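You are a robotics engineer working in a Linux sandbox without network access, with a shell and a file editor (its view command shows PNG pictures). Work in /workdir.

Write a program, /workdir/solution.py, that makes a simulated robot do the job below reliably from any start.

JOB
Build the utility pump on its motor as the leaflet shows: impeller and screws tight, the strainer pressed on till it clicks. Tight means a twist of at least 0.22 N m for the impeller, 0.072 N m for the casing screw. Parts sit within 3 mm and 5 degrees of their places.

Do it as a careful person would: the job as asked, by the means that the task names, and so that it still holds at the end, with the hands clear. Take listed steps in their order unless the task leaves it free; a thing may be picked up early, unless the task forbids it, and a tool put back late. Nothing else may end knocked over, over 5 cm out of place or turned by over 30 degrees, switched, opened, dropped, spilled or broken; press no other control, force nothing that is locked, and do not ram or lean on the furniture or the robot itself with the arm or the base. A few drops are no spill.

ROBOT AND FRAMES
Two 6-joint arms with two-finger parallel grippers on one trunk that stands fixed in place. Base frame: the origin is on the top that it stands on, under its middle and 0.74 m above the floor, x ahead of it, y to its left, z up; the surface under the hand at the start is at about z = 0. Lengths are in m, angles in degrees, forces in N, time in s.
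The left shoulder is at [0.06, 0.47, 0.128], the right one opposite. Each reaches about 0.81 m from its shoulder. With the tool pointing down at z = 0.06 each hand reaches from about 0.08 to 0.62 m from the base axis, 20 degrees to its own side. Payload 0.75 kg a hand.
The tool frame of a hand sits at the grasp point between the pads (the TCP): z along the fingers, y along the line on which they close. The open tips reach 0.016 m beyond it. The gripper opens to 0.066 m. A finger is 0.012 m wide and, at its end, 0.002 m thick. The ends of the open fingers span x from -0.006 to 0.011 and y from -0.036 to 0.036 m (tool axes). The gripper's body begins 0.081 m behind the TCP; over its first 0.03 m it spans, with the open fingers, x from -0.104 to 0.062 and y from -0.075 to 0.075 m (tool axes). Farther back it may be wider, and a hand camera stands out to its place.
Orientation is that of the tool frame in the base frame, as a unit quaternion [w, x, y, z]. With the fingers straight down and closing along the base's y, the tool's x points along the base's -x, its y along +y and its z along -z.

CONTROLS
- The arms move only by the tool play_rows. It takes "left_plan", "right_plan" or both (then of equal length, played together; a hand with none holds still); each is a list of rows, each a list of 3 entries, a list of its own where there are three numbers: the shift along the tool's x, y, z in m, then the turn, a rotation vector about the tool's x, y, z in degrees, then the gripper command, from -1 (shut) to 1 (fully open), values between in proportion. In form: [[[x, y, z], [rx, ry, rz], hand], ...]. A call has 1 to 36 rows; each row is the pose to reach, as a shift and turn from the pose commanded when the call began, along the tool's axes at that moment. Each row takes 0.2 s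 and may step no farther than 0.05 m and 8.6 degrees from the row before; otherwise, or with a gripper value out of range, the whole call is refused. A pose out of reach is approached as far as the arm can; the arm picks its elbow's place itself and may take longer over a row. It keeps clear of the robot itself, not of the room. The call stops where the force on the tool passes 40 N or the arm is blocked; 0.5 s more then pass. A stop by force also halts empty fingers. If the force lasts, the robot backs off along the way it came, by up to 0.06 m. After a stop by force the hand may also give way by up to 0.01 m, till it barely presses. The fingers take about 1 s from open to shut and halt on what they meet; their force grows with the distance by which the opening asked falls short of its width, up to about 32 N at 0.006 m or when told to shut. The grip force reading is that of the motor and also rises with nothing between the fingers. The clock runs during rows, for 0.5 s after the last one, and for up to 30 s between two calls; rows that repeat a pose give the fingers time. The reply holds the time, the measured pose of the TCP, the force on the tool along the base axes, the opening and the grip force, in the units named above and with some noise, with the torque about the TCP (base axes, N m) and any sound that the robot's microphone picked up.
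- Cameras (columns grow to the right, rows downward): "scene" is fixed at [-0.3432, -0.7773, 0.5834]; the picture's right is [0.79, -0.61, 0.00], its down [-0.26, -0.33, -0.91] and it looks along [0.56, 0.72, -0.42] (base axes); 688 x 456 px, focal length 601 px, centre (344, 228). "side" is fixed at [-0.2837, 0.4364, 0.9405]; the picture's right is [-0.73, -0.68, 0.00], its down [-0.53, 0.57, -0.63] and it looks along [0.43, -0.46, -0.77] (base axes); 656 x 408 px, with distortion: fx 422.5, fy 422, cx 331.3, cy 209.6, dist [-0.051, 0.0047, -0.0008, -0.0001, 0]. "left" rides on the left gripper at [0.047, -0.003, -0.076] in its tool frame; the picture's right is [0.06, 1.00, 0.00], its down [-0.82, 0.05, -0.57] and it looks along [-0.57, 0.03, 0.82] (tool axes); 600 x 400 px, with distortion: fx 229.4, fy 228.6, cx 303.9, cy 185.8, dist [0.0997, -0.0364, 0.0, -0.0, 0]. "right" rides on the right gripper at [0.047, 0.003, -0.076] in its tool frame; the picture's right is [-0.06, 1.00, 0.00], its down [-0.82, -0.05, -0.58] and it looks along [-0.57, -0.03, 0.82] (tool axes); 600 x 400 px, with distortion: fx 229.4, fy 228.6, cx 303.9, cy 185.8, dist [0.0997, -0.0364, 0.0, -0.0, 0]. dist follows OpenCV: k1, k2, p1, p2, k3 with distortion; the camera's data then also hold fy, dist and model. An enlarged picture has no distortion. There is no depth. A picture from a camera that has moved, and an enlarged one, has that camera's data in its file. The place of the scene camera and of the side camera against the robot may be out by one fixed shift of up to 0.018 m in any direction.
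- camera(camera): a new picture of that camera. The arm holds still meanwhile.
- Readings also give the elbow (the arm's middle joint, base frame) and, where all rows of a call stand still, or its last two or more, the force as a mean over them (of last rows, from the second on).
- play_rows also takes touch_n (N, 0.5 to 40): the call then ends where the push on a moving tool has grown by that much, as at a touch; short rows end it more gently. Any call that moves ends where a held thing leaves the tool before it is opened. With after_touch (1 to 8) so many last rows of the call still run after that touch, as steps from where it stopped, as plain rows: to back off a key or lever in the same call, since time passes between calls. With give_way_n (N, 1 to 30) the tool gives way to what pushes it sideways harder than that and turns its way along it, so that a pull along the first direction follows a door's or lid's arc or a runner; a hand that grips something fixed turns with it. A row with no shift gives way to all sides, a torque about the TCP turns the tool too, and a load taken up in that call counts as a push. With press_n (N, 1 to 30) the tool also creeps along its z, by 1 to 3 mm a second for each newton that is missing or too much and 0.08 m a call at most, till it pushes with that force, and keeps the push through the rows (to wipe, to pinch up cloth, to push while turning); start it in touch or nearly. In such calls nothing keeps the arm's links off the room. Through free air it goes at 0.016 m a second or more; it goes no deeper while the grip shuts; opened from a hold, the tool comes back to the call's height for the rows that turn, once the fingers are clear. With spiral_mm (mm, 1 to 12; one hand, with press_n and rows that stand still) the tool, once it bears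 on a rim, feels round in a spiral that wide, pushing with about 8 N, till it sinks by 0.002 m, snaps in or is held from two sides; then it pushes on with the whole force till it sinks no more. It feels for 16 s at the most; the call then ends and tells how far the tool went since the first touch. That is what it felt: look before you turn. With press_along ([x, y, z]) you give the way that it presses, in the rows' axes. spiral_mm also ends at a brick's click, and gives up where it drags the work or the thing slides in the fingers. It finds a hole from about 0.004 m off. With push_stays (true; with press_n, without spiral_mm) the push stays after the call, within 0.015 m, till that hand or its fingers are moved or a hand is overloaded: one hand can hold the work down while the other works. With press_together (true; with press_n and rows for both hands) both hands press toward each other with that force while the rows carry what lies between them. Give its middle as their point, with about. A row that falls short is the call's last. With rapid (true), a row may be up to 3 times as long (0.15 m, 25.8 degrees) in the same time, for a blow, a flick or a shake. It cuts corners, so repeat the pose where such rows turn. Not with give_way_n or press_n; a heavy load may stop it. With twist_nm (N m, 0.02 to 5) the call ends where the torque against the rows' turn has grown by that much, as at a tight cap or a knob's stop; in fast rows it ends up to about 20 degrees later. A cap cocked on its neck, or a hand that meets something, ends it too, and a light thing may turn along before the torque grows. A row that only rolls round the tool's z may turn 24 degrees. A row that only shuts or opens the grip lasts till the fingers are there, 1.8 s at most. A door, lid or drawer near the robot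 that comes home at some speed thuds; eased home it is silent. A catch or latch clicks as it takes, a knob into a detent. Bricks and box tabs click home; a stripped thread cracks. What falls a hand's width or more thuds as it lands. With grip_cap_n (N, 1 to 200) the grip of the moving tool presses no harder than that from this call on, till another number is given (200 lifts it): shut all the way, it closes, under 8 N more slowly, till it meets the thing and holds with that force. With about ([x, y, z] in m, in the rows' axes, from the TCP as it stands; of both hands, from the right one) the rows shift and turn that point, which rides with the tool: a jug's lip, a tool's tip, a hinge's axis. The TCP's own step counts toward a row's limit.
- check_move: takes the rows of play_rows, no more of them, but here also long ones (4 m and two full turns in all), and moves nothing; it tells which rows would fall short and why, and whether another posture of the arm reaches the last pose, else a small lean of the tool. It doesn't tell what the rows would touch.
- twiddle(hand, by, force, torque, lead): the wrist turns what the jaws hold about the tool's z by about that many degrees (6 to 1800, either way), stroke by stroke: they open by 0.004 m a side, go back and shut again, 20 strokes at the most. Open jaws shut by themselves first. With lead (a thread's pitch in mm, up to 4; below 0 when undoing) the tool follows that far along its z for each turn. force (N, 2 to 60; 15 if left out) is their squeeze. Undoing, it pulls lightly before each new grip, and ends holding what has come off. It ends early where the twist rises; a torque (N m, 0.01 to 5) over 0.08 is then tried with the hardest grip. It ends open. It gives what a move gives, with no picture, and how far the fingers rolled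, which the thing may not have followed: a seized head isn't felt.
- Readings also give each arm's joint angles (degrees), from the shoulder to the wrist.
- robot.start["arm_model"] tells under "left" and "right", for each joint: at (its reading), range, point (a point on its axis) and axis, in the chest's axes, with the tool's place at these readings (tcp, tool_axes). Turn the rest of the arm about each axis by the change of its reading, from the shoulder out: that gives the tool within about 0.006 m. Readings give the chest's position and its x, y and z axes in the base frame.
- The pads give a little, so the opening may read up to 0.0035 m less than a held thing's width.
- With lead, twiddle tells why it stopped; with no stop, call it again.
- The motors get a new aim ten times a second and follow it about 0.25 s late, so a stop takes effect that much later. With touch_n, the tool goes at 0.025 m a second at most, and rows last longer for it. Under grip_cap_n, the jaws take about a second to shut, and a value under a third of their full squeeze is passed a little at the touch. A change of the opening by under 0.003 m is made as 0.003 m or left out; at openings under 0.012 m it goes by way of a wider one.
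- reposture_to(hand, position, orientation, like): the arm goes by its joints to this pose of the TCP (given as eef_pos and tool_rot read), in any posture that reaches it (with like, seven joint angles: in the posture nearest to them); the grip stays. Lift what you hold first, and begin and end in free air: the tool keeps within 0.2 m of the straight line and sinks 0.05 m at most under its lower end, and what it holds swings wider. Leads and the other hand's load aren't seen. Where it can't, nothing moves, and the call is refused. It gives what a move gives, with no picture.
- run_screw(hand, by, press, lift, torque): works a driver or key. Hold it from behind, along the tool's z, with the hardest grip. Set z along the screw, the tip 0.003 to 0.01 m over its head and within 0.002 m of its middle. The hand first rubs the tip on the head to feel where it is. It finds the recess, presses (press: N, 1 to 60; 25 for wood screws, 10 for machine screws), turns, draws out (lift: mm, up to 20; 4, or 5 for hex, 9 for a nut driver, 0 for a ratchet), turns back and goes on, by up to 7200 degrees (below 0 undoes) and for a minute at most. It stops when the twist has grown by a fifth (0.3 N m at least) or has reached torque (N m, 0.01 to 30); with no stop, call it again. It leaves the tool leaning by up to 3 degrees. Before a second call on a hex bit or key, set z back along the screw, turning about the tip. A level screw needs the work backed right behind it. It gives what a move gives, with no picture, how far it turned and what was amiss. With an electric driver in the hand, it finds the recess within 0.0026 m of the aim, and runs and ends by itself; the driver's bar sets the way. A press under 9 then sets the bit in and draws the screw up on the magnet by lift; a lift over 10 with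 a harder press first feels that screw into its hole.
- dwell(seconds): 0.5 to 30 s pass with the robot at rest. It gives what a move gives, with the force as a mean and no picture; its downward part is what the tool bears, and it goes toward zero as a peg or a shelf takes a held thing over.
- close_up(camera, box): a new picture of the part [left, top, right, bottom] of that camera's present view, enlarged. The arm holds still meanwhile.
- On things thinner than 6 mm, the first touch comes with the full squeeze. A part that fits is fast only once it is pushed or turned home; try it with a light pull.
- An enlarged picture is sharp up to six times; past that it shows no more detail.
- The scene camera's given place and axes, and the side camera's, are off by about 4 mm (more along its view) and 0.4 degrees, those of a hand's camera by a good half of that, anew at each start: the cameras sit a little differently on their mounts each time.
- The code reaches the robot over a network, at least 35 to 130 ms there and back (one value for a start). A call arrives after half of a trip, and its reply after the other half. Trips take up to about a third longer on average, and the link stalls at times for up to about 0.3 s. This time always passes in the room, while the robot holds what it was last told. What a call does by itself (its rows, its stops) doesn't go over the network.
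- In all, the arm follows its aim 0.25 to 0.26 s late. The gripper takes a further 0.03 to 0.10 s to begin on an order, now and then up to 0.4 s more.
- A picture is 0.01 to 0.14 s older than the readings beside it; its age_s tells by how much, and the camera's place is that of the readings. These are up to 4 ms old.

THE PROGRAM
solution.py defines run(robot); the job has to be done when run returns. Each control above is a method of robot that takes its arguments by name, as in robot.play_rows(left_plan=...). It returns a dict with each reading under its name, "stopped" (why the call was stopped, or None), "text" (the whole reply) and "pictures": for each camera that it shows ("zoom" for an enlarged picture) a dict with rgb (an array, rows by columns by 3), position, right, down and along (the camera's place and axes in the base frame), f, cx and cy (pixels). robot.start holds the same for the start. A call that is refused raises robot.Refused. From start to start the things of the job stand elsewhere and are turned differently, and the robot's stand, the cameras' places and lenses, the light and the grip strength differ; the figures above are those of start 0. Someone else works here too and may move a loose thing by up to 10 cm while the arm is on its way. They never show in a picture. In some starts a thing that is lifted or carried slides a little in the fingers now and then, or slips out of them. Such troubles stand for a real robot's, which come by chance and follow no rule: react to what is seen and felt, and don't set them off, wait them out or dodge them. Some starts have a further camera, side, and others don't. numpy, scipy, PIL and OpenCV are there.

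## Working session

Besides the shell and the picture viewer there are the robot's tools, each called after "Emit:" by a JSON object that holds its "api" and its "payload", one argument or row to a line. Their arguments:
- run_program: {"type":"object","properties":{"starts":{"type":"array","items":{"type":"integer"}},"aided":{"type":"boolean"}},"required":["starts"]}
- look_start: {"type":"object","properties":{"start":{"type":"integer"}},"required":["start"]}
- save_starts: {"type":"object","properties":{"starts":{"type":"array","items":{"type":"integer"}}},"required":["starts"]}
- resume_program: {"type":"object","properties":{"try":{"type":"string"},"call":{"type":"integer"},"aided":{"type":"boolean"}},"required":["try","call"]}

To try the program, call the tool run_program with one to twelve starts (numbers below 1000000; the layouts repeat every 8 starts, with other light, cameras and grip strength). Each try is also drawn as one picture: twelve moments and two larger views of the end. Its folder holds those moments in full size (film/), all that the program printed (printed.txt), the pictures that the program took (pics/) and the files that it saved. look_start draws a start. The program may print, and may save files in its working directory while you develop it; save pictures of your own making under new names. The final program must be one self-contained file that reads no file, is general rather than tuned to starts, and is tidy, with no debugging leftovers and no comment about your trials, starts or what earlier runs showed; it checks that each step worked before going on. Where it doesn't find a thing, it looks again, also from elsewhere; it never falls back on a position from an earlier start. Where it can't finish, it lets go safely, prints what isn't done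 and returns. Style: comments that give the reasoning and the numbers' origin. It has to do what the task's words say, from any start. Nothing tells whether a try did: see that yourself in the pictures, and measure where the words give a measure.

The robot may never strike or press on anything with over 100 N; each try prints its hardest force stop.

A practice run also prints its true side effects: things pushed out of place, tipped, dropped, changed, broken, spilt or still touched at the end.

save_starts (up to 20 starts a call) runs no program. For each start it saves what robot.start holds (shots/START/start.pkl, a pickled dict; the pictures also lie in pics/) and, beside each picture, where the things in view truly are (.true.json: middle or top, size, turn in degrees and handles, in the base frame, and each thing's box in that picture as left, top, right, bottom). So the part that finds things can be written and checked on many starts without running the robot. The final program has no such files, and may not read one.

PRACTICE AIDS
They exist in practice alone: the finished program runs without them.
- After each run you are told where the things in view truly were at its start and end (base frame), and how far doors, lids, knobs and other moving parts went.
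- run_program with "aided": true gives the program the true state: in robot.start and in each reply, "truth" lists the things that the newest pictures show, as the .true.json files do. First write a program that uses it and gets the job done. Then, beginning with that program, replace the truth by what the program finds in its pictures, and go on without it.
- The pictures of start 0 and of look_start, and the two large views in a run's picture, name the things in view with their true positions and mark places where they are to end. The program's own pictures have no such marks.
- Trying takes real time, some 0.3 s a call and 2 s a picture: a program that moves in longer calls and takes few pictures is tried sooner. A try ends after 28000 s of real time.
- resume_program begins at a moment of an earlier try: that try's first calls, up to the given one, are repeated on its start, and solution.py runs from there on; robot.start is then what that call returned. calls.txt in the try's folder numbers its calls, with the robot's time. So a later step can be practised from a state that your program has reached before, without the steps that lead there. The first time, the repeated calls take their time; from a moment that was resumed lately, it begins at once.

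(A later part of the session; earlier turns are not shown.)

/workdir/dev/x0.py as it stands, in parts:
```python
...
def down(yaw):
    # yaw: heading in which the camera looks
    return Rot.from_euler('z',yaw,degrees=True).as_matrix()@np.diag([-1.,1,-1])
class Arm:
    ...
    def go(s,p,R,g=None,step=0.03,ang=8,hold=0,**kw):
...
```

```bash
cd /workdir; cut -c1-260 runs/004_start7/printed.txt | grep -v '^right_\|^chest' | head -110; ls runs/004_start7/pics; python3 -c "
from PIL import Image
import glob
fs=sorted(glob.glob('runs/004_start7/pics/*.png'))[4:]
W=Image.new('RGB',(688*3,456*2))
for i,f in enumerate(fs): W.paste(Image.open(f),((i%3)*688,(i//3)*456))
W.save(f'v/a.png')
"
```

```text
go left [0.17 0.15 0.28] err mm [-0.9  4.4 -3. ] deg [ 0.73 -0.4   0.73] F [-2.7, 9.1, -6.4] stop None t 3.0 real 2.1 []
t: 3.0
left_eef_pos: [0.1691, 0.1544, 0.277]
left_tool_rot: [-0.002, 0.703, 0.712, 0.007]
left_ft_force: [-2.7, 9.1, -6.4]
left_torque: [0.12, 0.09, 0.09]
left_grip_width: 0.066
left_gripper_force: 0.0
left_joint angles: [71.3, -3.8, 0.0, 85.1, -0.6, 99.3, -18.2]
left_elbow: [0.0733, 0.433, 0.431]
left joints allow a turn about the tool's z of: [150.0, -190.0]
['stopped', 'text', 't', 'left_eef_pos', 'left_tool_rot', 'left_ft_force', 'left_torque', 'left_grip_width', 'left_gripper_force', 'left_joint angles', 'left_elbow', 'right_eef_pos', 'right_tool_rot', 'right_ft_force', 'right_torque', 'right_grip_width', 'righ
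0.7961704730987549
taken
{'stopped': None, 'text': "left hand would fall short: row 11 (row 11: the arm would meet the robot's body; short by 0.015 m and 0.0 degrees; no clear posture reaches the last pose from here)", 'left hand would fall short': "row 11 (row 11: the arm would meet 
go left [0.17 0.1  0.22] err mm [1.7 1.  1.5] deg [-0.24 -0.73  0.16] F [1.4, 0.2, 3.3] stop None t 4.9 real 1.2 []
t: 4.9
left_eef_pos: [0.1717, 0.101, 0.2215]
left_tool_rot: [0.006, 0.706, 0.708, 0.003]
left_ft_force: [1.4, 0.2, 3.3]
left_mean force: [1.1, -0.95, 3.7]
left_torque: [0.1, 0.12, -0.09]
left_grip_width: 0.066
left_gripper_force: 0.1
left_joint angles: [73.5, 4.8, 0.0, 85.3, -0.6, 89.6, -16.5]
left_elbow: [0.0838, 0.3889, 0.422]
left joints allow a turn about the tool's z of: [150.0, -190.0]
go left [0.17 0.02 0.19] err mm [ 4.3  2.2 -3.2] deg [ 0.65 -0.49  0.08] F [-2.9, 14.9, -5.6] stop None t 6.7 real 1.1 []
0.5510077476501465
{'position': array([0.1714, 0.0691, 0.2633]), 'right': array([0.9981, 0.0612, 0.0101]), 'down': array([ 0.0447, -0.8234,  0.5657]), 'along': array([ 0.043 , -0.5642, -0.8245]), 'f': 471.9, 'cx': 307.2, 'cy': 366.3, 'age_s': 0.027, 'rgb': (396, 600, 3)}
go left [0.171 0.02  0.19 ] err mm [ 3.2  2.1 -3.1] deg [ 0.65 -0.49  0.08] F [-2.8, 13.1, -4.4] stop None t 7.8 real 0.6 []
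go left [0.172 0.02  0.19 ] err mm [ 2.2  1.9 -3. ] deg [ 0.65 -0.49  0.08] F [-2.8, 13.2, -4.1] stop None t 8.6 real 0.6 []
go left [0.173 0.02  0.19 ] err mm [ 1.2  1.8 -3.3] deg [ 0.65 -0.49  0.08] F [-2.7, 13.9, -5.0] stop None t 9.5 real 0.6 []
go left [0.174 0.02  0.19 ] err mm [ 0.2  1.5 -2.8] deg [ 0.65 -0.49  0.08] F [-3.8, 14.2, -5.4] stop None t 10.3 real 0.6 []
go left [0.175 0.02  0.19 ] err mm [-0.8  1.6 -2.6] deg [ 0.65 -0.49  0.08] F [-3.8, 13.4, -5.9] stop None t 11.1 real 0.7 []
go left [0.176 0.02  0.19 ] err mm [-1.7  1.5 -2.5] deg [ 0.65 -0.49  0.08] F [-3.5, 12.6, -4.8] stop None t 11.9 real 0.5 []
go left [0.177 0.02  0.19 ] err mm [-2.7  1.6 -2.4] deg [ 0.65 -0.49  0.08] F [-5.0, 12.2, -5.8] stop None t 12.8 real 0.6 []
go left [0.178 0.02  0.19 ] err mm [-2.2  1.8 -2.2] deg [ 0.65 -0.49  0.08] F [-3.6, 8.9, -2.9] stop None t 13.6 real 0.6 []
go left [0.177 0.02  0.19 ] err mm [-1.1  1.5 -2.5] deg [ 0.65 -0.49  0.08] F [-4.5, 14.0, -4.8] stop None t 14.5 real 0.6 []
go left [0.176 0.02  0.19 ] err mm [-0.1  1.4 -2.4] deg [ 0.65 -0.49  0.08] F [-2.5, 10.4, -4.8] stop None t 15.3 real 0.6 []
go left [0.175 0.02  0.19 ] err mm [ 1.   1.3 -2.3] deg [ 0.65 -0.49  0.08] F [-1.5, 8.0, -3.3] stop None t 16.2 real 0.6 []
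go left [0.174 0.02  0.19 ] err mm [ 1.9  1.1 -2. ] deg [ 0.65 -0.49  0.08] F [-0.9, 8.6, -4.5] stop None t 17.1 real 0.7 []
go left [0.173 0.02  0.19 ] err mm [ 2.9  1.  -2. ] deg [ 0.65 -0.49  0.08] F [0.2, 4.5, -1.1] stop None t 17.9 real 0.6 []
go left [0.172 0.02  0.19 ] err mm [ 2.7  0.4 -2.4] deg [ 0.65 -0.49  0.16] F [-0.4, 4.3, -0.9] stop None t 18.8 real 0.6 []
go left [0.171 0.02  0.19 ] err mm [ 3.4  0.3 -2.4] deg [ 0.65 -0.49  0.16] F [1.3, -0.1, 0.5] stop None t 19.6 real 0.6 []
go left [0.17 0.02 0.19] err mm [ 3.6  0.  -2.5] deg [ 0.49 -0.65  0.08] F [1.8, -5.7, 2.4] stop None t 20.4 real 0.6 []
go left [0.17  0.021 0.19 ] err mm [ 3.5 -1.2 -2.6] deg [ 0.57 -0.57  0.16] F [3.2, -8.7, 4.7] stop None t 21.3 real 0.6 []
go left [0.17  0.022 0.19 ] err mm [ 3.1 -1.2 -5.3] deg [ 0.81 -0.49  0.16] F [4.8, -10.8, 3.6] stop None t 22.1 real 0.8 []
go left [0.17  0.023 0.19 ] err mm [ 3.  -2.  -5.7] deg [ 0.89 -0.57  0.16] F [4.2, -12.7, 3.8] stop None t 22.9 real 0.5 []
go left [0.17  0.024 0.19 ] err mm [ 2.6 -1.6 -8.3] deg [ 1.22 -0.41  0.16] F [4.9, -16.2, 3.2] stop None t 23.8 real 0.5 []
go left [0.17  0.025 0.19 ] err mm [ 2.4 -1.9 -8.5] deg [ 1.22 -0.41  0.16] F [5.3, -14.9, 4.1] stop None t 24.6 real 0.5 []
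go left [0.17  0.026 0.19 ] err mm [ 2.3 -2.6 -7.8] deg [ 1.05 -0.41  0.16] F [3.0, -15.8, 3.0] stop None t 25.4 real 0.5 []
go left [0.17  0.027 0.19 ] err mm [ 1.8 -1.8 -8.4] deg [ 1.22 -0.41  0.16] F [3.3, -15.3, 3.5] stop None t 26.3 real 0.5 []
go left [0.17  0.028 0.19 ] err mm [ 1.7 -2.2 -7.7] deg [ 1.05 -0.41  0.16] F [3.7, -15.2, 2.5] stop None t 27.2 real 0.7 []
go left [0.17  0.027 0.19 ] err mm [ 1.6 -0.7 -8.1] deg [ 1.22 -0.41  0.16] F [3.4, -15.6, 4.2] stop None t 28.0 real 0.5 []
go left [0.17  0.026 0.19 ] err mm [ 1.5  0.4 -7.9] deg [ 1.22 -0.41  0.16] F [1.7, -5.6, 0.1] stop None t 28.8 real 0.6 []
go left [0.17  0.025 0.19 ] err mm [ 1.3  2.  -7.7] deg [ 1.38 -0.4   0.08] F [-0.9, 6.2, -4.7] stop None t 29.7 real 0.6 []
go left [0.17  0.024 0.19 ] err mm [ 1.3  2.9 -7.5] deg [ 1.21 -0.4   0.08] F [-2.7, 7.3, -5.4] stop None t 30.5 real 0.5 []
go left [0.17  0.023 0.19 ] err mm [ 1.6  2.6 -4.7] deg [ 0.97 -0.49  0.16] F [-1.9, 11.7, -5.3] stop None t 31.4 real 0.5 []
go left [0.17  0.022 0.19 ] err mm [ 1.7  2.9 -3.3] deg [ 0.65 -0.49  0.16] F [-2.9, 13.5, -5.5] stop None t 32.2 real 0.8 []
go left [0.17  0.021 0.19 ] err mm [ 2.2  2.4 -3.2] deg [ 0.73 -0.57  0.16] F [-3.1, 13.7, -5.1] stop None t 33.0 real 0.6 []
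go left [0.17 0.02 0.19] err mm [ 2.5  1.6 -2.3] deg [ 0.73 -0.57  0.16] F [-2.7, 14.2, -5.6] stop None t 33.9 real 0.5 []
go left [0.17  0.02  0.191] err mm [ 2.4  1.7 -3.2] deg [ 0.65 -0.49  0.16] F [-3.0, 11.4, -4.8] stop None t 34.7 real 0.5 []
go left [0.17  0.02  0.192] err mm [ 2.6  2.1 -3.8] deg [ 0.81 -0.49  0.16] F [-3.0, 12.4, -4.8] stop None t 35.5 real 0.5 []
go left [0.17  0.02  0.193] err mm [ 2.5  2.1 -4.7] deg [ 0.81 -0.49  0.16] F [-1.8, 11.6, -3.8] stop None t 36.4 real 0.5 []
go left [0.17  0.02  0.194] err mm [ 2.1  2.4 -4.4] deg [ 0.89 -0.57  0.16] F [-2.8, 12.5, -4.9] stop None t 37.2 real 0.7 []
go left [0.17  0.02  0.195] err mm [ 2.4  2.3 -4. ] deg [ 0.89 -0.57  0.16] F [-2.2, 12.3, -5.0] stop None t 38.1 real 0.6 []
go left [0.17  0.02  0.196] err mm [ 2.4  2.2 -4.8] deg [ 0.81 -0.49  0.16] F [-2.1, 11.9, -5.7] stop None t 38.9 real 0.5 []
go left [0.17  0.02  0.197] err mm [ 2.1  2.  -3.7] deg [ 0.81 -0.49  0.16] F [-1.7, 13.5, -5.4] stop None t 39.7 real 0.5 []
go left [0.17  0.02  0.198] err mm [ 2.   2.1 -4.6] deg [ 0.81 -0.49  0.16] F [-1.3, 8.7, -3.5] stop None t 40.6 real 0.5 []
go left [0.17  0.02  0.197] err mm [ 2.   2.3 -3.5] deg [ 0.89 -0.57  0.16] F [-2.9, 12.2, -5.9] stop None t 41.4 real 0.6 []
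go left [0.17  0.02  0.196] err mm [ 2.   2.2 -2.4] deg [ 0.89 -0.57  0.16] F [-0.6, 5.8, -2.4] stop None t 42.2 real 0.8 []
go left [0.17  0.02  0.195] err mm [ 2.1  1.6 -1.4] deg [ 0.73 -0.57  0.16] F [-1.4, 4.0, -1.2] stop None t 43.1 real 0.5 []
go left [0.17  0.02  0.194] err mm [ 2.5  0.4 -0.4] deg [ 0.41 -0.57  0.16] F [0.7, 0.8, 1.5] stop None t 43.9 real 0.5 []
go left [0.17  0.02  0.193] err mm [ 2.6 -0.2  0.3] deg [ 0.24 -0.73  0.08] F [1.0, -3.9, 3.6] stop None t 44.8 real 0.5 []
go left [0.17  0.02  0.192] err mm [ 2.8 -1.   1.2] deg [ 0.   -0.65  0.16] F [0.6, -3.8, 4.6] stop None t 45.6 real 0.5 []
go left [0.17  0.02  0.191] err mm [ 2.5 -0.4 -0.3] deg [ 0.24 -0.73  0.08] F [2.3, -5.6, 4.3] stop None t 46.4 real 0.5 []
go left [0.17 0.02 0.19] err mm [ 2.5 -0.4  0.5] deg [ 0.24 -0.73  0.08] F [1.1, -3.4, 2.1] stop None t 47.3 real 0.8 []
t: 49.9
left_eef_pos: [0.1725, 0.0198, 0.1902]
left_tool_rot: [0.003, 0.707, 0.708, 0.006]
left_ft_force: [2.4, -3.4, 2.9]
left_mean force: [1.28, -3.24, 2.79]
left_torque: [0.06, 0.01, -0.09]
left_grip_width: 0.066
left_gripper_force: 0.1
left_joint angles: [76.3, 21.3, 0.0, 67.9, -0.7, 90.9, -13.7]
left_elbow: [0.099, 0.3102, 0.3861]
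000_left.json
000_left.png
000_right.json
000_right.png
000_scene.json
000_scene.png
000_side.json
000_side.png
002_left.json
002_left.png
005_left.json
005_left.png
008_left.json
008_left.png
009_zoom.json
009_zoom.png
067_scene.json
067_scene.png
```

View /workdir/v/a.png

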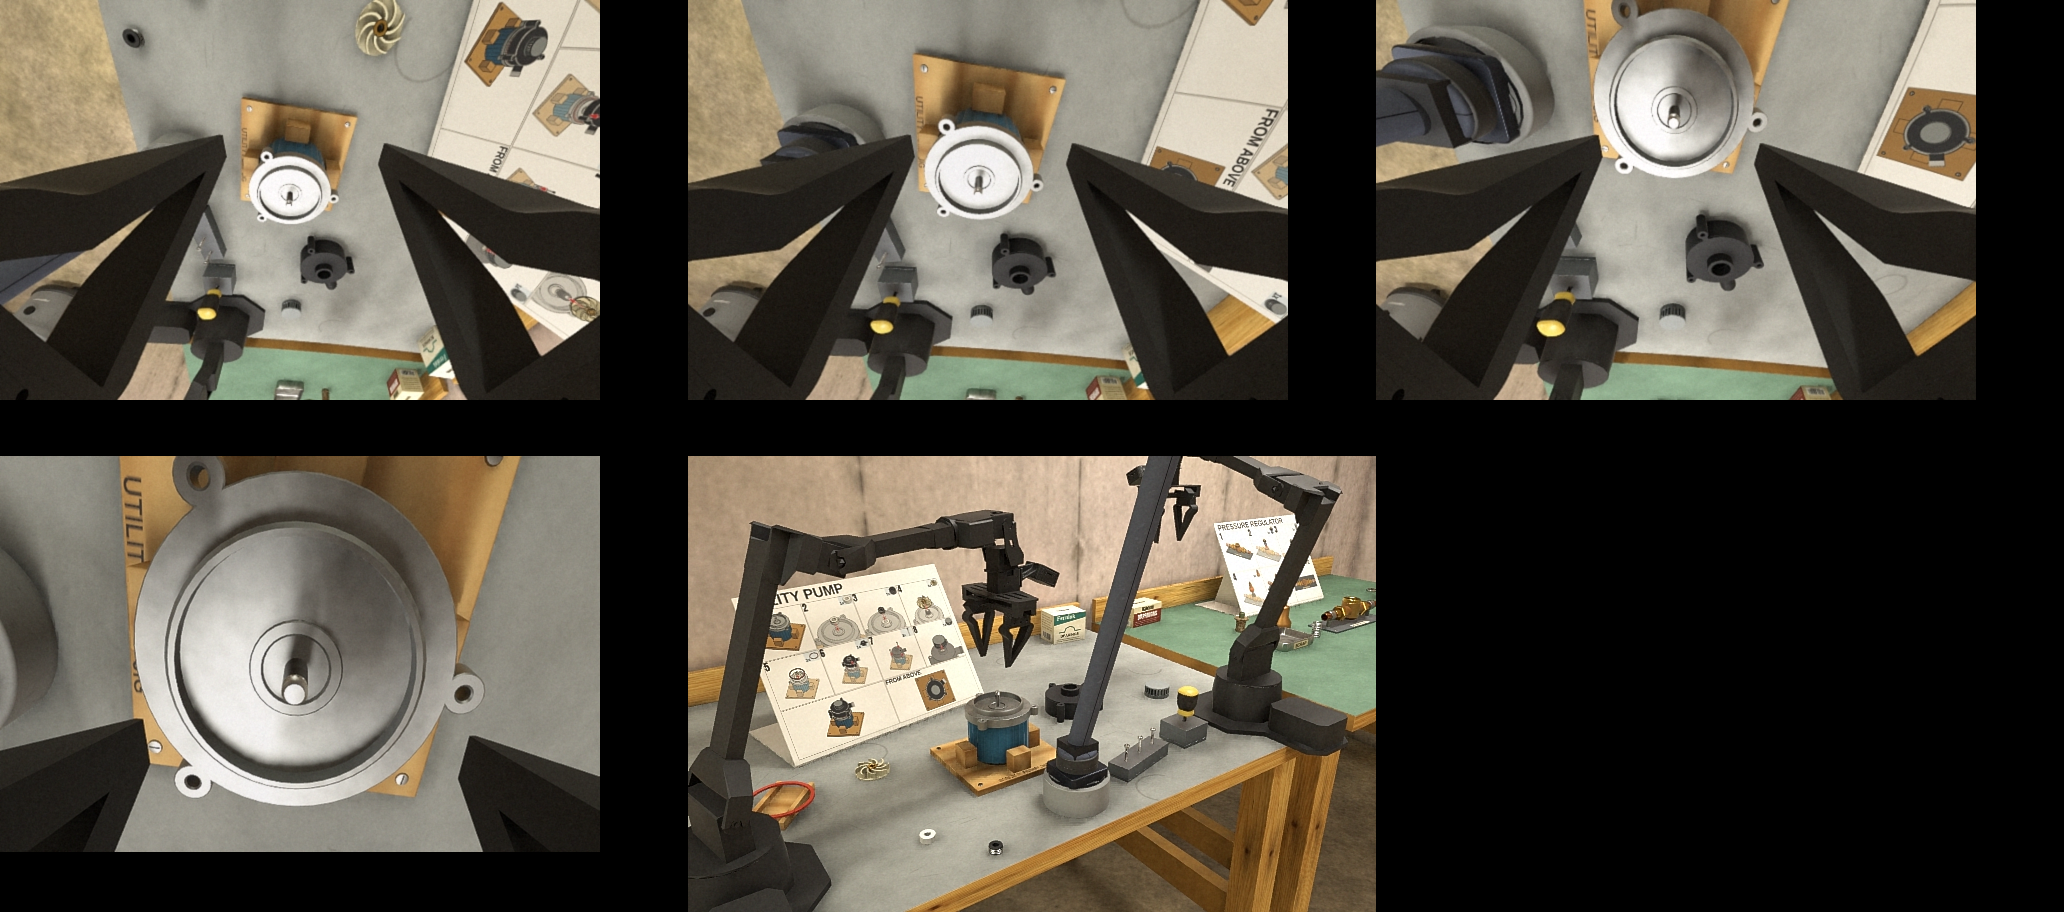

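```bash
cd /workdir
cat >> dev/x0.py <<'EOF'

CAM_T=np.array([0.047,0,-0.076])
def look_pose(target,dist,heading,lean):
    """TCP pose with the camera `dist` from target; lean>0 tips the fingers forward (view more level)."""
    R=down(heading)@Rot.from_euler('y',-lean,degrees=True).as_matrix()
    along=R@np.array([-0.57,0,0.82]); along/=np.linalg.norm(along)
    cam=np.array(target)-along*dist
    return cam-R@CAM_T,R
def proj(pic,P):
    d=np.atleast_2d(P)-pic['position']
    x=d@pic['right']/(d@pic['along']); y=d@pic['down']/(d@pic['along'])
    k=1
    if 'dist' in pic:
        r2=x*x+y*y; k=1+pic['dist'][0]*r2+pic['dist'][1]*r2*r2
    return np.stack([pic['cx']+pic['f']*x*k,pic['cy']+pic.get('fy',pic['f'])*y*k],-1)
def far(arm,p,R,g=None):
    rows=arm.rows(p,R,g,0.045,8.4)
    n=int(np.ceil(len(rows)/34))
    p0,R0=arm.p.copy(),arm.R.copy()
    rv=Rot.from_matrix(R0.T@R).as_rotvec()
    for i in range(n):
        f=(i+1)/n
        r=arm.go(p0+(np.array(p)-p0)*f,R0@Rot.from_rotvec(rv*f).as_matrix(),g,0.045,8.4,hold=1)
    return r
EOF
cat > solution.py <<'EOF'
import sys; sys.path.insert(0,'/workdir/dev')
from x0 import *
D=[]
def snap(robot,arm,tag,target,size):
    r=robot.camera(camera=arm.n); pic=r['pictures'][arm.n]
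    u,v=proj(pic,target)[0]; dist=np.linalg.norm(pic['position']-target)
    w=max(50,size/dist*pic['f']/2+12)
    u=np.clip(u,w,600-w); v=np.clip(v,w/1.5,400-w/1.5)
    z=robot.close_up(camera=arm.n,box=[int(u-w),int(v-w/1.5),int(u+w),int(v+w/1.5)])
    D.append(dict(tag=tag,hand=arm.n,wide=pic,zoom=z['pictures']['zoom'],read={k:v for k,v in z.items() if k!='pictures'}))
def run(robot):
    T={t['name']:np.array(t['centre']) for t in robot.start['truth']}
    L=Arm(robot,'left'); R=Arm(robot,'right')
    M=np.array([0.175,0.005,0.10])
    far(L,[0.2,0.25,0.3],down(-60))
    for d,h,l in [(0.2,-90,0),(0.16,-90,0),(0.16,-90,-20),(0.16,-90,-35),(0.17,-90,20),(0.17,-90,40),(0.17,-70,40),(0.16,-60,10),(0.16,-30,0),(0.16,-120,0),(0.16,-150,0)]:
        far(L,*look_pose(M,d,h,l)); snap(robot,L,'motor',M,0.17)
        if l in(40,20,-35): snap(robot,L,'shaft',M+[0,0,0.01],0.05)
    far(L,[0.2,0.25,0.25],down(-60))
    for name,size,views in [('impeller',0.09,[(0.15,-60,0),(0.15,-60,-30),(0.15,-90,0),(0.16,-30,0)]),('casing gasket',0.15,[(0.18,-20,0),(0.18,-20,-30),(0.18,20,0)]),('seal seat',0.03,[(0.13,-90,0),(0.13,-90,-30),(0.13,-45,0),(0.13,0,15)]),('shaft seal',0.03,[(0.13,-90,0),(0.13,-120,-20),(0.13,-135,0),(0.13,-180,15)])]:
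        for d,h,l in views:
            far(L,*look_pose(T[name],d,h,l)); snap(robot,L,name,T[name],size)
        far(L,L.p+[0,0,0.12],L.R)
    far(L,[0.25,0.35,0.3],down(-30))
    far(R,[0.25,-0.3,0.3],down(60))
    S=np.array([0.027,-0.154,0.04])
    for name,c,size,views in [('motor',M,0.17,[(0.16,90,0),(0.16,90,-30),(0.17,90,35),(0.16,45,0),(0.16,135,0)]),('volute casing',T['volute casing'],0.2,[(0.19,90,0),(0.19,90,-35),(0.19,45,0),(0.19,0,0),(0.19,135,0),(0.19,70,25)]),('inlet strainer',T['inlet strainer'],0.08,[(0.15,0,0),(0.15,0,-30),(0.15,45,0)]),('screws',S,0.12,[(0.16,135,0),(0.15,180,0),(0.15,180,-25)]),('driver',np.array([0.05,-0.287,0.07]),0.14,[(0.18,135,0),(0.18,180,0),(0.18,180,15),(0.18,180,-30)])]:
        for d,h,l in views:
            far(R,*look_pose(c,d,h,l)); snap(robot,R,name,c,size)
        far(R,[R.p[0],R.p[1],0.25],R.R)
    pickle.dump(D,open('D.pkl','wb'))
EOF
```

```text
(no output)
```

Emit:
{"api": "run_program", "payload": {
  "starts": [7],
  "aided": true
}}

```text
start 7: the program ran to its end; ended at 131 s after 162 calls; force stops 2, the hardest at 149 N; side effects: none; picture: runs/005_start7/film.png
truly, at the start (base frame, m): seal seat middle [0.036, 0.229, 0.005], turned -107.0 degrees; shaft seal middle [-0.038, 0.166, 0.006], turned -94.0 degrees; casing gasket middle [0.231, 0.377, 0.016], turned -128.0 degrees; volute casing middle [0.281, -0.207, 0.025], turned -89.0 degrees; impeller middle [0.257, 0.225, 0.006], turned -76.0 degrees; casing screw middle [0.017, -0.115, 0.029], turned -76.0 degrees; casing screw middle [0.027, -0.154, 0.029], turned -76.0 degrees; casing screw middle [0.037, -0.193, 0.029], turned -76.0 degrees; inlet strainer middle [0.228, -0.396, 0.012], turned -61.0 degrees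; leaflet middle [0.476, 0.14, 0.133], turned -79.0 degrees; gasket rest middle [0.231, 0.377, 0.007], turned -128.0 degrees; stubby screwdriver middle [0.05, -0.284, 0.054], turned 83.0 degrees; driver holder middle [0.052, -0.287, 0.018], turned -87.0 degrees
truly, at the end (base frame, m): seal seat middle [0.036, 0.229, 0.005], turned -107.0 degrees; shaft seal middle [-0.039, 0.166, 0.006], turned -90.0 degrees; casing gasket middle [0.231, 0.377, 0.016], turned -128.0 degrees; volute casing middle [0.281, -0.207, 0.025], turned -89.0 degrees; impeller middle [0.257, 0.225, 0.006], turned -76.0 degrees; casing screw middle [0.017, -0.115, 0.029], turned -76.0 degrees; casing screw middle [0.027, -0.154, 0.029], turned -76.0 degrees; casing screw middle [0.037, -0.193, 0.029], turned -76.0 degrees; inlet strainer middle [0.229, -0.4, 0.012], turned -60.0 degrees; stubby screwdriver middle [0.05, -0.284, 0.054], turned 83.0 degrees; driver holder middle [0.052, -0.287, 0.018], turned -87.0 degrees; screw holder middle [0.027, -0.154, 0.012], turned -76.0 degrees; gasket rest middle [0.231, 0.377, 0.007], turned -128.0 degrees
-6.7 -22.1] deg [ 4.92 -0.13 -0.13] F [-4.1, -9.1, -1.2] stop None t 89.6 real 1.2 []
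go right [ 0.2376 -0.2504  0.105 ] err mm [ -0.9   0.4 -26.9] deg [ 4.56 -0.22  0.58] F [4.5, 6.8, -1.3] stop None t 92.2 real 1.4 []
go right [ 0.2196 -0.207   0.105 ] err mm [  0.1  -6.1 -22.4] deg [ 4.59 -0.23  0.34] F [-2.4, -7.6, -1.8] stop None t 94.5 real 1.3 []
go right [ 0.3244 -0.2504  0.105 ] err mm [ -4.   -2.  -26.2] deg [4.67 0.18 0.03] F [-7.9, -3.9, -1.4] stop None t 99.0 real 2.5 []
go right [ 0.2504 -0.2911  0.0715] err mm [  0.1   2.6 -28.2] deg [ 4.98 -0.18  0.71] F [5.9, 5.0, -1.8] stop None t 101.9 real 1.6 []
go right [ 0.2504 -0.2911  0.25  ] err mm [ -5.9 -15.6 -35.3] deg [4.68 0.49 0.59] F [0.9, 0.7, -5.8] stop None t 103.8 real 1.0 []
go right [ 0.1894 -0.396   0.0592] err mm [  5.6  11.6 -27.4] deg [ 6.31 -1.83  4.01] F [0.6, 1.9, 4.8] stop None t 106.2 real 1.4 []
go right [ 0.2181 -0.396   0.0722] err mm [  1.6  10.  -27.9] deg [ 5.87 -1.23  3.29] F [-8.4, -0.7, 0.2] stop None t 108.2 real 1.0 []
go right [ 0.2007 -0.4233  0.0592] err mm [  7.8  13.7 -29.1] deg [4.74 0.85 0.07] F [5.6, 4.4, -0.4] stop None t 110.5 real 1.4 []
go right [ 0.2007 -0.4233  0.25  ] err mm [  8.5  -4.5 -30.1] deg [ 4.88  1.4  -0.03] F [-2.3, 2.2, -5.8] stop None t 112.6 real 1.1 []
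go right [ 0.0583 -0.1853  0.0954] err mm [  8.3   1.5 -11.6] deg [ 4.04  0.18 -0.79] F [2.1, -6.8, -1.3] stop None t 115.6 real 1.8 []
go right [ 0.0656 -0.154   0.0872] err mm [ 5.   2.8 -8.3] deg [ 3.78  0.23 -0.11] F [-1.2, -8.0, -2.2] stop None t 117.9 real 1.3 []
go right [ 0.0421 -0.154   0.0991] err mm [10.6  1.9 -7.1] deg [4.31 0.04 0.13] F [3.3, -6.4, -0.6] stop None t 119.6 real 0.9 []
go right [ 0.0421 -0.154   0.25  ] err mm [ 11.5 -11.4 -11.3] deg [ 3.38 -0.32 -0.42] F [1.0, 0.5, -5.3] stop None t 121.5 real 1.1 []
go right [ 0.0894 -0.3264  0.1418] err mm [  8.8   2.6 -20.5] deg [4.56 0.22 0.18] F [-2.1, 5.3, 2.0] stop None t 123.8 real 1.5 []
go right [ 0.1057 -0.287   0.1418] err mm [  5.6  -2.1 -20.3] deg [4.24 0.57 0.23] F [-3.9, -4.9, -3.6] stop None t 126.1 real 1.3 []
go right [ 0.1224 -0.287   0.1249] err mm [  5.5   1.5 -20.2] deg [4.3  0.42 0.13] F [-5.6, -3.6, -3.2] stop None t 127.6 real 0.8 []
go right [ 0.0624 -0.287   0.16  ] err mm [ 10.2  -0.6 -19.4] deg [ 4.06 -0.05 -0.1 ] F [4.2, -3.6, -3.2] stop None t 129.9 real 1.3 []
go right [ 0.0624 -0.287   0.25  ] err mm [ 12.7  -9.  -23.5] deg [ 4.04 -0.41 -0.46] F [1.7, 0.2, -4.9] stop None t 131.4 real 0.8 []
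```

```bash
cd /workdir; grep -n -B1 -A1 -v "stop None" runs/005_start7/printed.txt | cut -c1-250; cat > dev/sheet.py <<'EOF'
import numpy as np, cv2
def sheet(ims,path,cols=4,scale=1.0,labels=None):
    h=max(i.shape[0] for i in ims); w=max(i.shape[1] for i in ims)
    rows=(len(ims)+cols-1)//cols
    W=np.zeros((h*rows,w*cols,3),np.uint8)
    for k,im in enumerate(ims):
        im=np.ascontiguousarray(im).copy()
        if im.ndim==2: im=np.dstack([im]*3)
        if labels: cv2.putText(im,str(labels[k]),(5,int(18/scale)),0,0.6/scale,(255,0,255),2)
        W[(k//cols)*h:(k//cols)*h+im.shape[0],(k%cols)*w:(k%cols)*w+im.shape[1]]=im
    if scale!=1: W=cv2.resize(W,None,fx=scale,fy=scale,interpolation=cv2.INTER_AREA)
    cv2.imwrite(path,W[...,::-1])
EOF
python3 -c "
import sys; sys.path.insert(0,'dev')
from sheet import *
import pickle
D=pickle.load(open('runs/005_start7/D.pkl','rb'))
print(len(D))
sheet([d['zoom']['rgb'] for d in D],'v/a.png',7,0.48,[str(i) for i in range(len(D))])
"
```

```text
13-go left [0.2  0.25 0.25] err mm [-259.3  -76.4 -134.8] deg [-38.54   9.96  66.13] F [6.7, 3.5, -1.6] stop None t 25.5 real 2.1 []
14:go left [0.2377 0.2584 0.0532] err mm [-280.2 -135.1  -21.6] deg [-39.49  12.61  67.59] F [0.9, 1.2, 0.5] stop stopped in row 5 (left hand): the force on the tool passed its limit at 149 N (the readings are from after the stop); the commanded pose
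15-go left [0.2521 0.2335 0.0662] err mm [-282.3 -102.8  -27.8] deg [-44.81   0.09  71.24] F [-4.4, -7.6, -2.0] stop None t 28.8 real 1.2 []
16-go left [0.257  0.2636 0.0532] err mm [-308.5 -139.2  -20.8] deg [-47.45   2.4   70.87] F [6.6, 17.5, 35.4] stop None t 31.2 real 1.9 []
17:go left [0.2186 0.2472 0.0614] err mm [-268.3 -125.   -27. ] deg [-40.33 -19.62  18.1 ] F [-2.6, -2.0, 1.1] stop stopped in row 3 (left hand): the force on the tool passed its limit at 49 N (the readings are from after the stop); the commanded pos
18-go left [0.2186 0.2472 0.1814] err mm [-312.7  -53.5  -68. ] deg [-39.95 -20.95  17.02] F [2.2, -0.1, -6.7] stop None t 34.2 real 1.0 []
51
```

View /workdir/v/a.png

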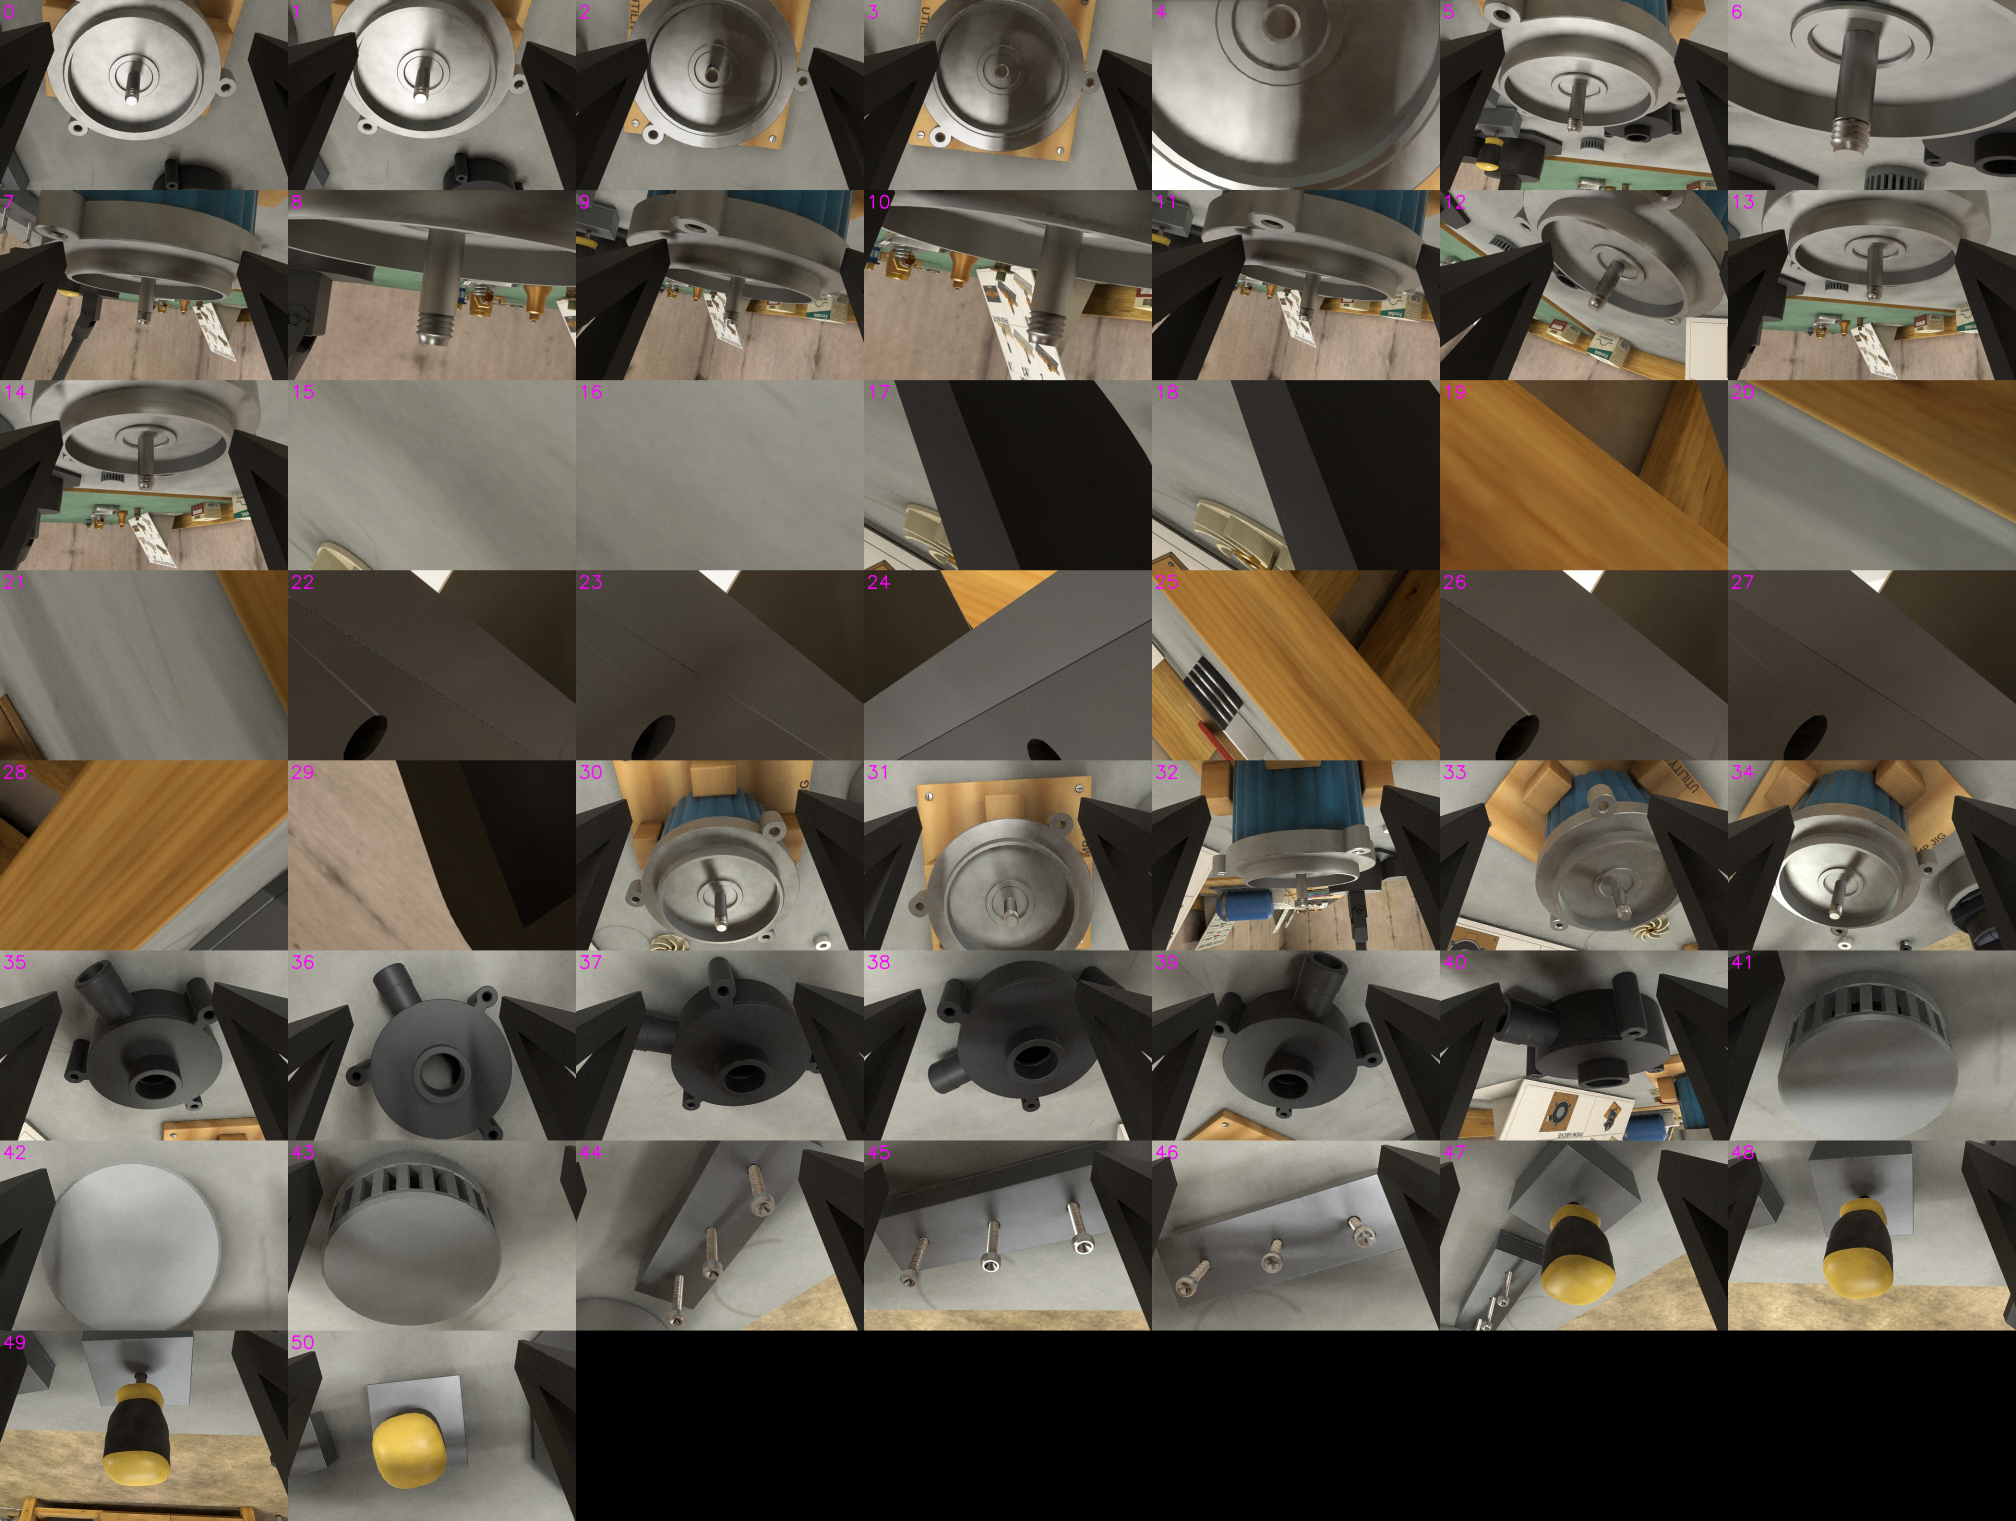

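```bash
cd /workdir; sed -n 1,14p runs/005_start7/printed.txt | cut -c1-600;  sed -n 36,45p runs/005_start7/printed.txt | cut -c1-200; python3 -c "
import pickle
D=pickle.load(open('runs/005_start7/D.pkl','rb'))
for i in (7,9,11,32): print(D[i]['read'])
" | cut -c1-700
```

```text
go left [0.2  0.25 0.3 ] err mm [ 2.5  0.3 -1.7] deg [ 0.24 -0.27  0.67] F [4.7, -5.8, 6.2] stop None t 2.4 real 1.5 []
go left [0.175  0.0722 0.1882] err mm [-0.2  2.8 -4.2] deg [ 0.73 -0.41  0.65] F [-3.4, 10.7, -4.6] stop None t 4.2 real 1.1 []
go left [0.175  0.0493 0.1554] err mm [ 2.1  4.7 -1.7] deg [ 0.81 -0.49  0.16] F [-3.3, 12.0, -2.4] stop None t 5.5 real 0.7 []
go left [0.175  0.0277 0.1672] err mm [ 2.4  0.7 -2.7] deg [ 0.52 -0.38  0.26] F [-3.9, 18.0, -5.1] stop None t 7.2 real 1.0 []
go left [0.175  0.0095 0.1708] err mm [ 3.2 11.  -5.4] deg [-8.18 -0.81  0.42] F [-4.5, 22.6, -6.5] stop None t 8.5 real 0.8 []
go left [0.175  0.0738 0.1426] err mm [  0.5   6.3 -16.9] deg [-7.82 -0.2  -0.21] F [2.9, -10.2, 0.4] stop None t 11.3 real 1.5 []
go left [0.175  0.0842 0.1166] err mm [ 2.5  0.9 -5.4] deg [-9.58 -0.74  0.1 ] F [-0.6, 3.9, 9.4] stop None t 13.5 real 1.2 []
go left [0.1479 0.0794 0.1166] err mm [18.1  5.6 -8.5] deg [-8.81 -1.25  2.35] F [7.8, 2.2, 2.0] stop None t 15.7 real 1.3 []
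go left [0.1484 0.0511 0.1468] err mm [ 16.5  34.6 -39.7] deg [-34.92 -15.08  -6.63] F [7.1, 4.4, 1.0] stop None t 17.1 real 0.7 []
go left [0.1366 0.0272 0.1554] err mm [ 16.7  51.4 -39.5] deg [-33.06 -15.18  -6.97] F [5.8, 16.2, 0.2] stop None t 19.0 real 1.2 []
go left [0.1972 0.0434 0.1554] err mm [-41.8  32.9 -36.6] deg [-37.51   1.96  38.92] F [-3.2, 7.9, -1.0] stop None t 21.1 real 1.4 []
go left [0.2134 0.0272 0.1554] err mm [-55.8  48.5 -36.1] deg [-37.67  11.04  66.45] F [-0.4, 7.3, -1.4] stop None t 22.2 real 0.6 []
go left [0.2  0.25 0.25] err mm [-259.3  -76.4 -134.8] deg [-38.54   9.96  66.13] F [6.7, 3.5, -1.6] stop None t 25.5 real 2.1 []
go left [0.2377 0.2584 0.0532] err mm [-280.2 -135.1  -21.6] deg [-39.49  12.61  67.59] F [0.9, 1.2, 0.5] stop stopped in row 5 (left hand): the force on the tool passed its limit at 149 N (the readings are from after the stop); the commanded pose is now the measured one t 27.0 real 1.1 []
go right [ 0.175  -0.0057  0.1701] err mm [ 1.6 -8.  -7.6] deg [ 4.27 -0.38 -0.48] F [-4.1, -20.1, -5.1] stop None t 75.0 real 1.0 []
go right [ 0.175  -0.0725  0.1234] err mm [ -4.3  -3.  -14.4] deg [ 4.   -0.33  0.49] F [2.9, 9.2, -1.2] stop None t 77.7 real 1.6 []
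go right [ 0.1437 -0.0263  0.1554] err mm [  2.   -9.9 -10.5] deg [ 4.07 -0.55 -0.18] F [-0.9, -10.4, -3.1] stop None t 80.3 real 1.5 []
go right [ 0.2063 -0.0263  0.1554] err mm [-2.7 -7.7 -8.1] deg [ 4.19 -0.37 -0.07] F [-2.9, -5.0, -1.2] stop None t 83.6 real 2.0 []
go right [ 0.2063 -0.0263  0.25  ] err mm [ -2.1 -14.  -20.4] deg [ 3.24  0.02 -0.07] F [-1.1, 0.6, -5.0] stop None t 85.3 real 1.0 []
go right [ 0.281  -0.2684  0.105 ] err mm [  1.6  -3.  -25.5] deg [4.46 0.08 0.24] F [6.0, 6.4, -0.3] stop None t 87.5 real 1.5 []
go right [ 0.281  -0.2114  0.1258] err mm [  0.3  -6.7 -22.1] deg [ 4.92 -0.13 -0.13] F [-4.1, -9.1, -1.2] stop None t 89.6 real 1.2 []
go right [ 0.2376 -0.2504  0.105 ] err mm [ -0.9   0.4 -26.9] deg [ 4.56 -0.22  0.58] F [4.5, 6.8, -1.3] stop None t 92.2 real 1.4 []
go right [ 0.2196 -0.207   0.105 ] err mm [  0.1  -6.1 -22.4] deg [ 4.59 -0.23  0.34] F [-2.4, -7.6, -1.8] stop None t 94.5 real 1.3 []
go right [ 0.3244 -0.2504  0.105 ] err mm [ -4.   -2.  -26.2] deg [4.67 0.18 0.03] F [-7.9, -3.9, -1.4] stop None t 99.0 real 2.5 []
{'stopped': None, 'text': '2.36 times; it has an f, cx and cy of its own', '2.36 times; it has an f, cx and cy of its own': '', 'truth': [{'name': 'seal seat', 'centre': [0.036, 0.229, 0.005], 'size': [0.022, 0.022, 0.01], 'yaw': -107.0, 'tilt': 0, 'foot_top_z': [0.0, 0.01]}, {'name': 'shaft seal', 'centre': [-0.038, 0.166, 0.006], 'size': [0.019, 0.019, 0.011], 'yaw': -94.0, 'tilt': 0, 'foot_top_z': [0.0, 0.011]}, {'name': 'casing gasket', 'centre': [0.231, 0.377, 0.016], 'size': [0.098, 0.098, 0.004], 'yaw': -128.0, 'tilt': 0, 'foot_top_z': [0.014, 0.018]}, {'name': 'volute casing', 'centre': [0.281, -0.207, 0.025], 'size': [0.136, 0.117, 0.05], 'yaw': -89.0, 'tilt': 0, 'foot_top_z': [0.0,
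{'stopped': None, 'text': '2.35 times; it has an f, cx and cy of its own', '2.35 times; it has an f, cx and cy of its own': '', 'truth': [{'name': 'seal seat', 'centre': [0.036, 0.229, 0.005], 'size': [0.022, 0.022, 0.01], 'yaw': -107.0, 'tilt': 0, 'foot_top_z': [0.0, 0.01]}, {'name': 'shaft seal', 'centre': [-0.038, 0.166, 0.006], 'size': [0.019, 0.019, 0.011], 'yaw': -94.0, 'tilt': 0, 'foot_top_z': [0.0, 0.011]}, {'name': 'casing gasket', 'centre': [0.231, 0.377, 0.016], 'size': [0.098, 0.098, 0.004], 'yaw': -128.0, 'tilt': 0, 'foot_top_z': [0.014, 0.018]}, {'name': 'volute casing', 'centre': [0.281, -0.207, 0.025], 'size': [0.136, 0.117, 0.05], 'yaw': -89.0, 'tilt': 0, 'foot_top_z': [0.0,
{'stopped': None, 'text': '2.37 times; it has an f, cx and cy of its own', '2.37 times; it has an f, cx and cy of its own': '', 'truth': [{'name': 'seal seat', 'centre': [0.036, 0.229, 0.005], 'size': [0.022, 0.022, 0.01], 'yaw': -107.0, 'tilt': 0, 'foot_top_z': [0.0, 0.01]}, {'name': 'shaft seal', 'centre': [-0.038, 0.166, 0.006], 'size': [0.019, 0.019, 0.011], 'yaw': -94.0, 'tilt': 0, 'foot_top_z': [0.0, 0.011]}, {'name': 'casing gasket', 'centre': [0.231, 0.377, 0.016], 'size': [0.098, 0.098, 0.004], 'yaw': -128.0, 'tilt': 0, 'foot_top_z': [0.014, 0.018]}, {'name': 'volute casing', 'centre': [0.281, -0.207, 0.025], 'size': [0.136, 0.117, 0.05], 'yaw': -89.0, 'tilt': 0, 'foot_top_z': [0.0,
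{'stopped': None, 'text': '2.35 times; it has an f, cx and cy of its own', '2.35 times; it has an f, cx and cy of its own': '', 'truth': [{'name': 'seal seat', 'centre': [0.036, 0.229, 0.005], 'size': [0.022, 0.022, 0.01], 'yaw': -107.0, 'tilt': 0, 'foot_top_z': [0.0, 0.01]}, {'name': 'shaft seal', 'centre': [-0.039, 0.166, 0.006], 'size': [0.019, 0.019, 0.011], 'yaw': -90.0, 'tilt': 0, 'foot_top_z': [0.0, 0.011]}, {'name': 'casing gasket', 'centre': [0.231, 0.377, 0.016], 'size': [0.098, 0.098, 0.004], 'yaw': -128.0, 'tilt': 0, 'foot_top_z': [0.014, 0.018]}, {'name': 'volute casing', 'centre': [0.281, -0.207, 0.025], 'size': [0.136, 0.117, 0.05], 'yaw': -89.0, 'tilt': 0, 'foot_top_z': [0.0,
```

```bash
cd /workdir
python3 -c "
import sys; sys.path.insert(0,'dev')
from sheet import *
import pickle
D=pickle.load(open('runs/005_start7/D.pkl','rb'))
I=[0,5,6,7,8,30,32,33,14]
sheet([D[i]['zoom']['rgb'][::-1,::-1] for i in I],'v/a.png',3,1.1,I)
"
```

```text
(no output)
```

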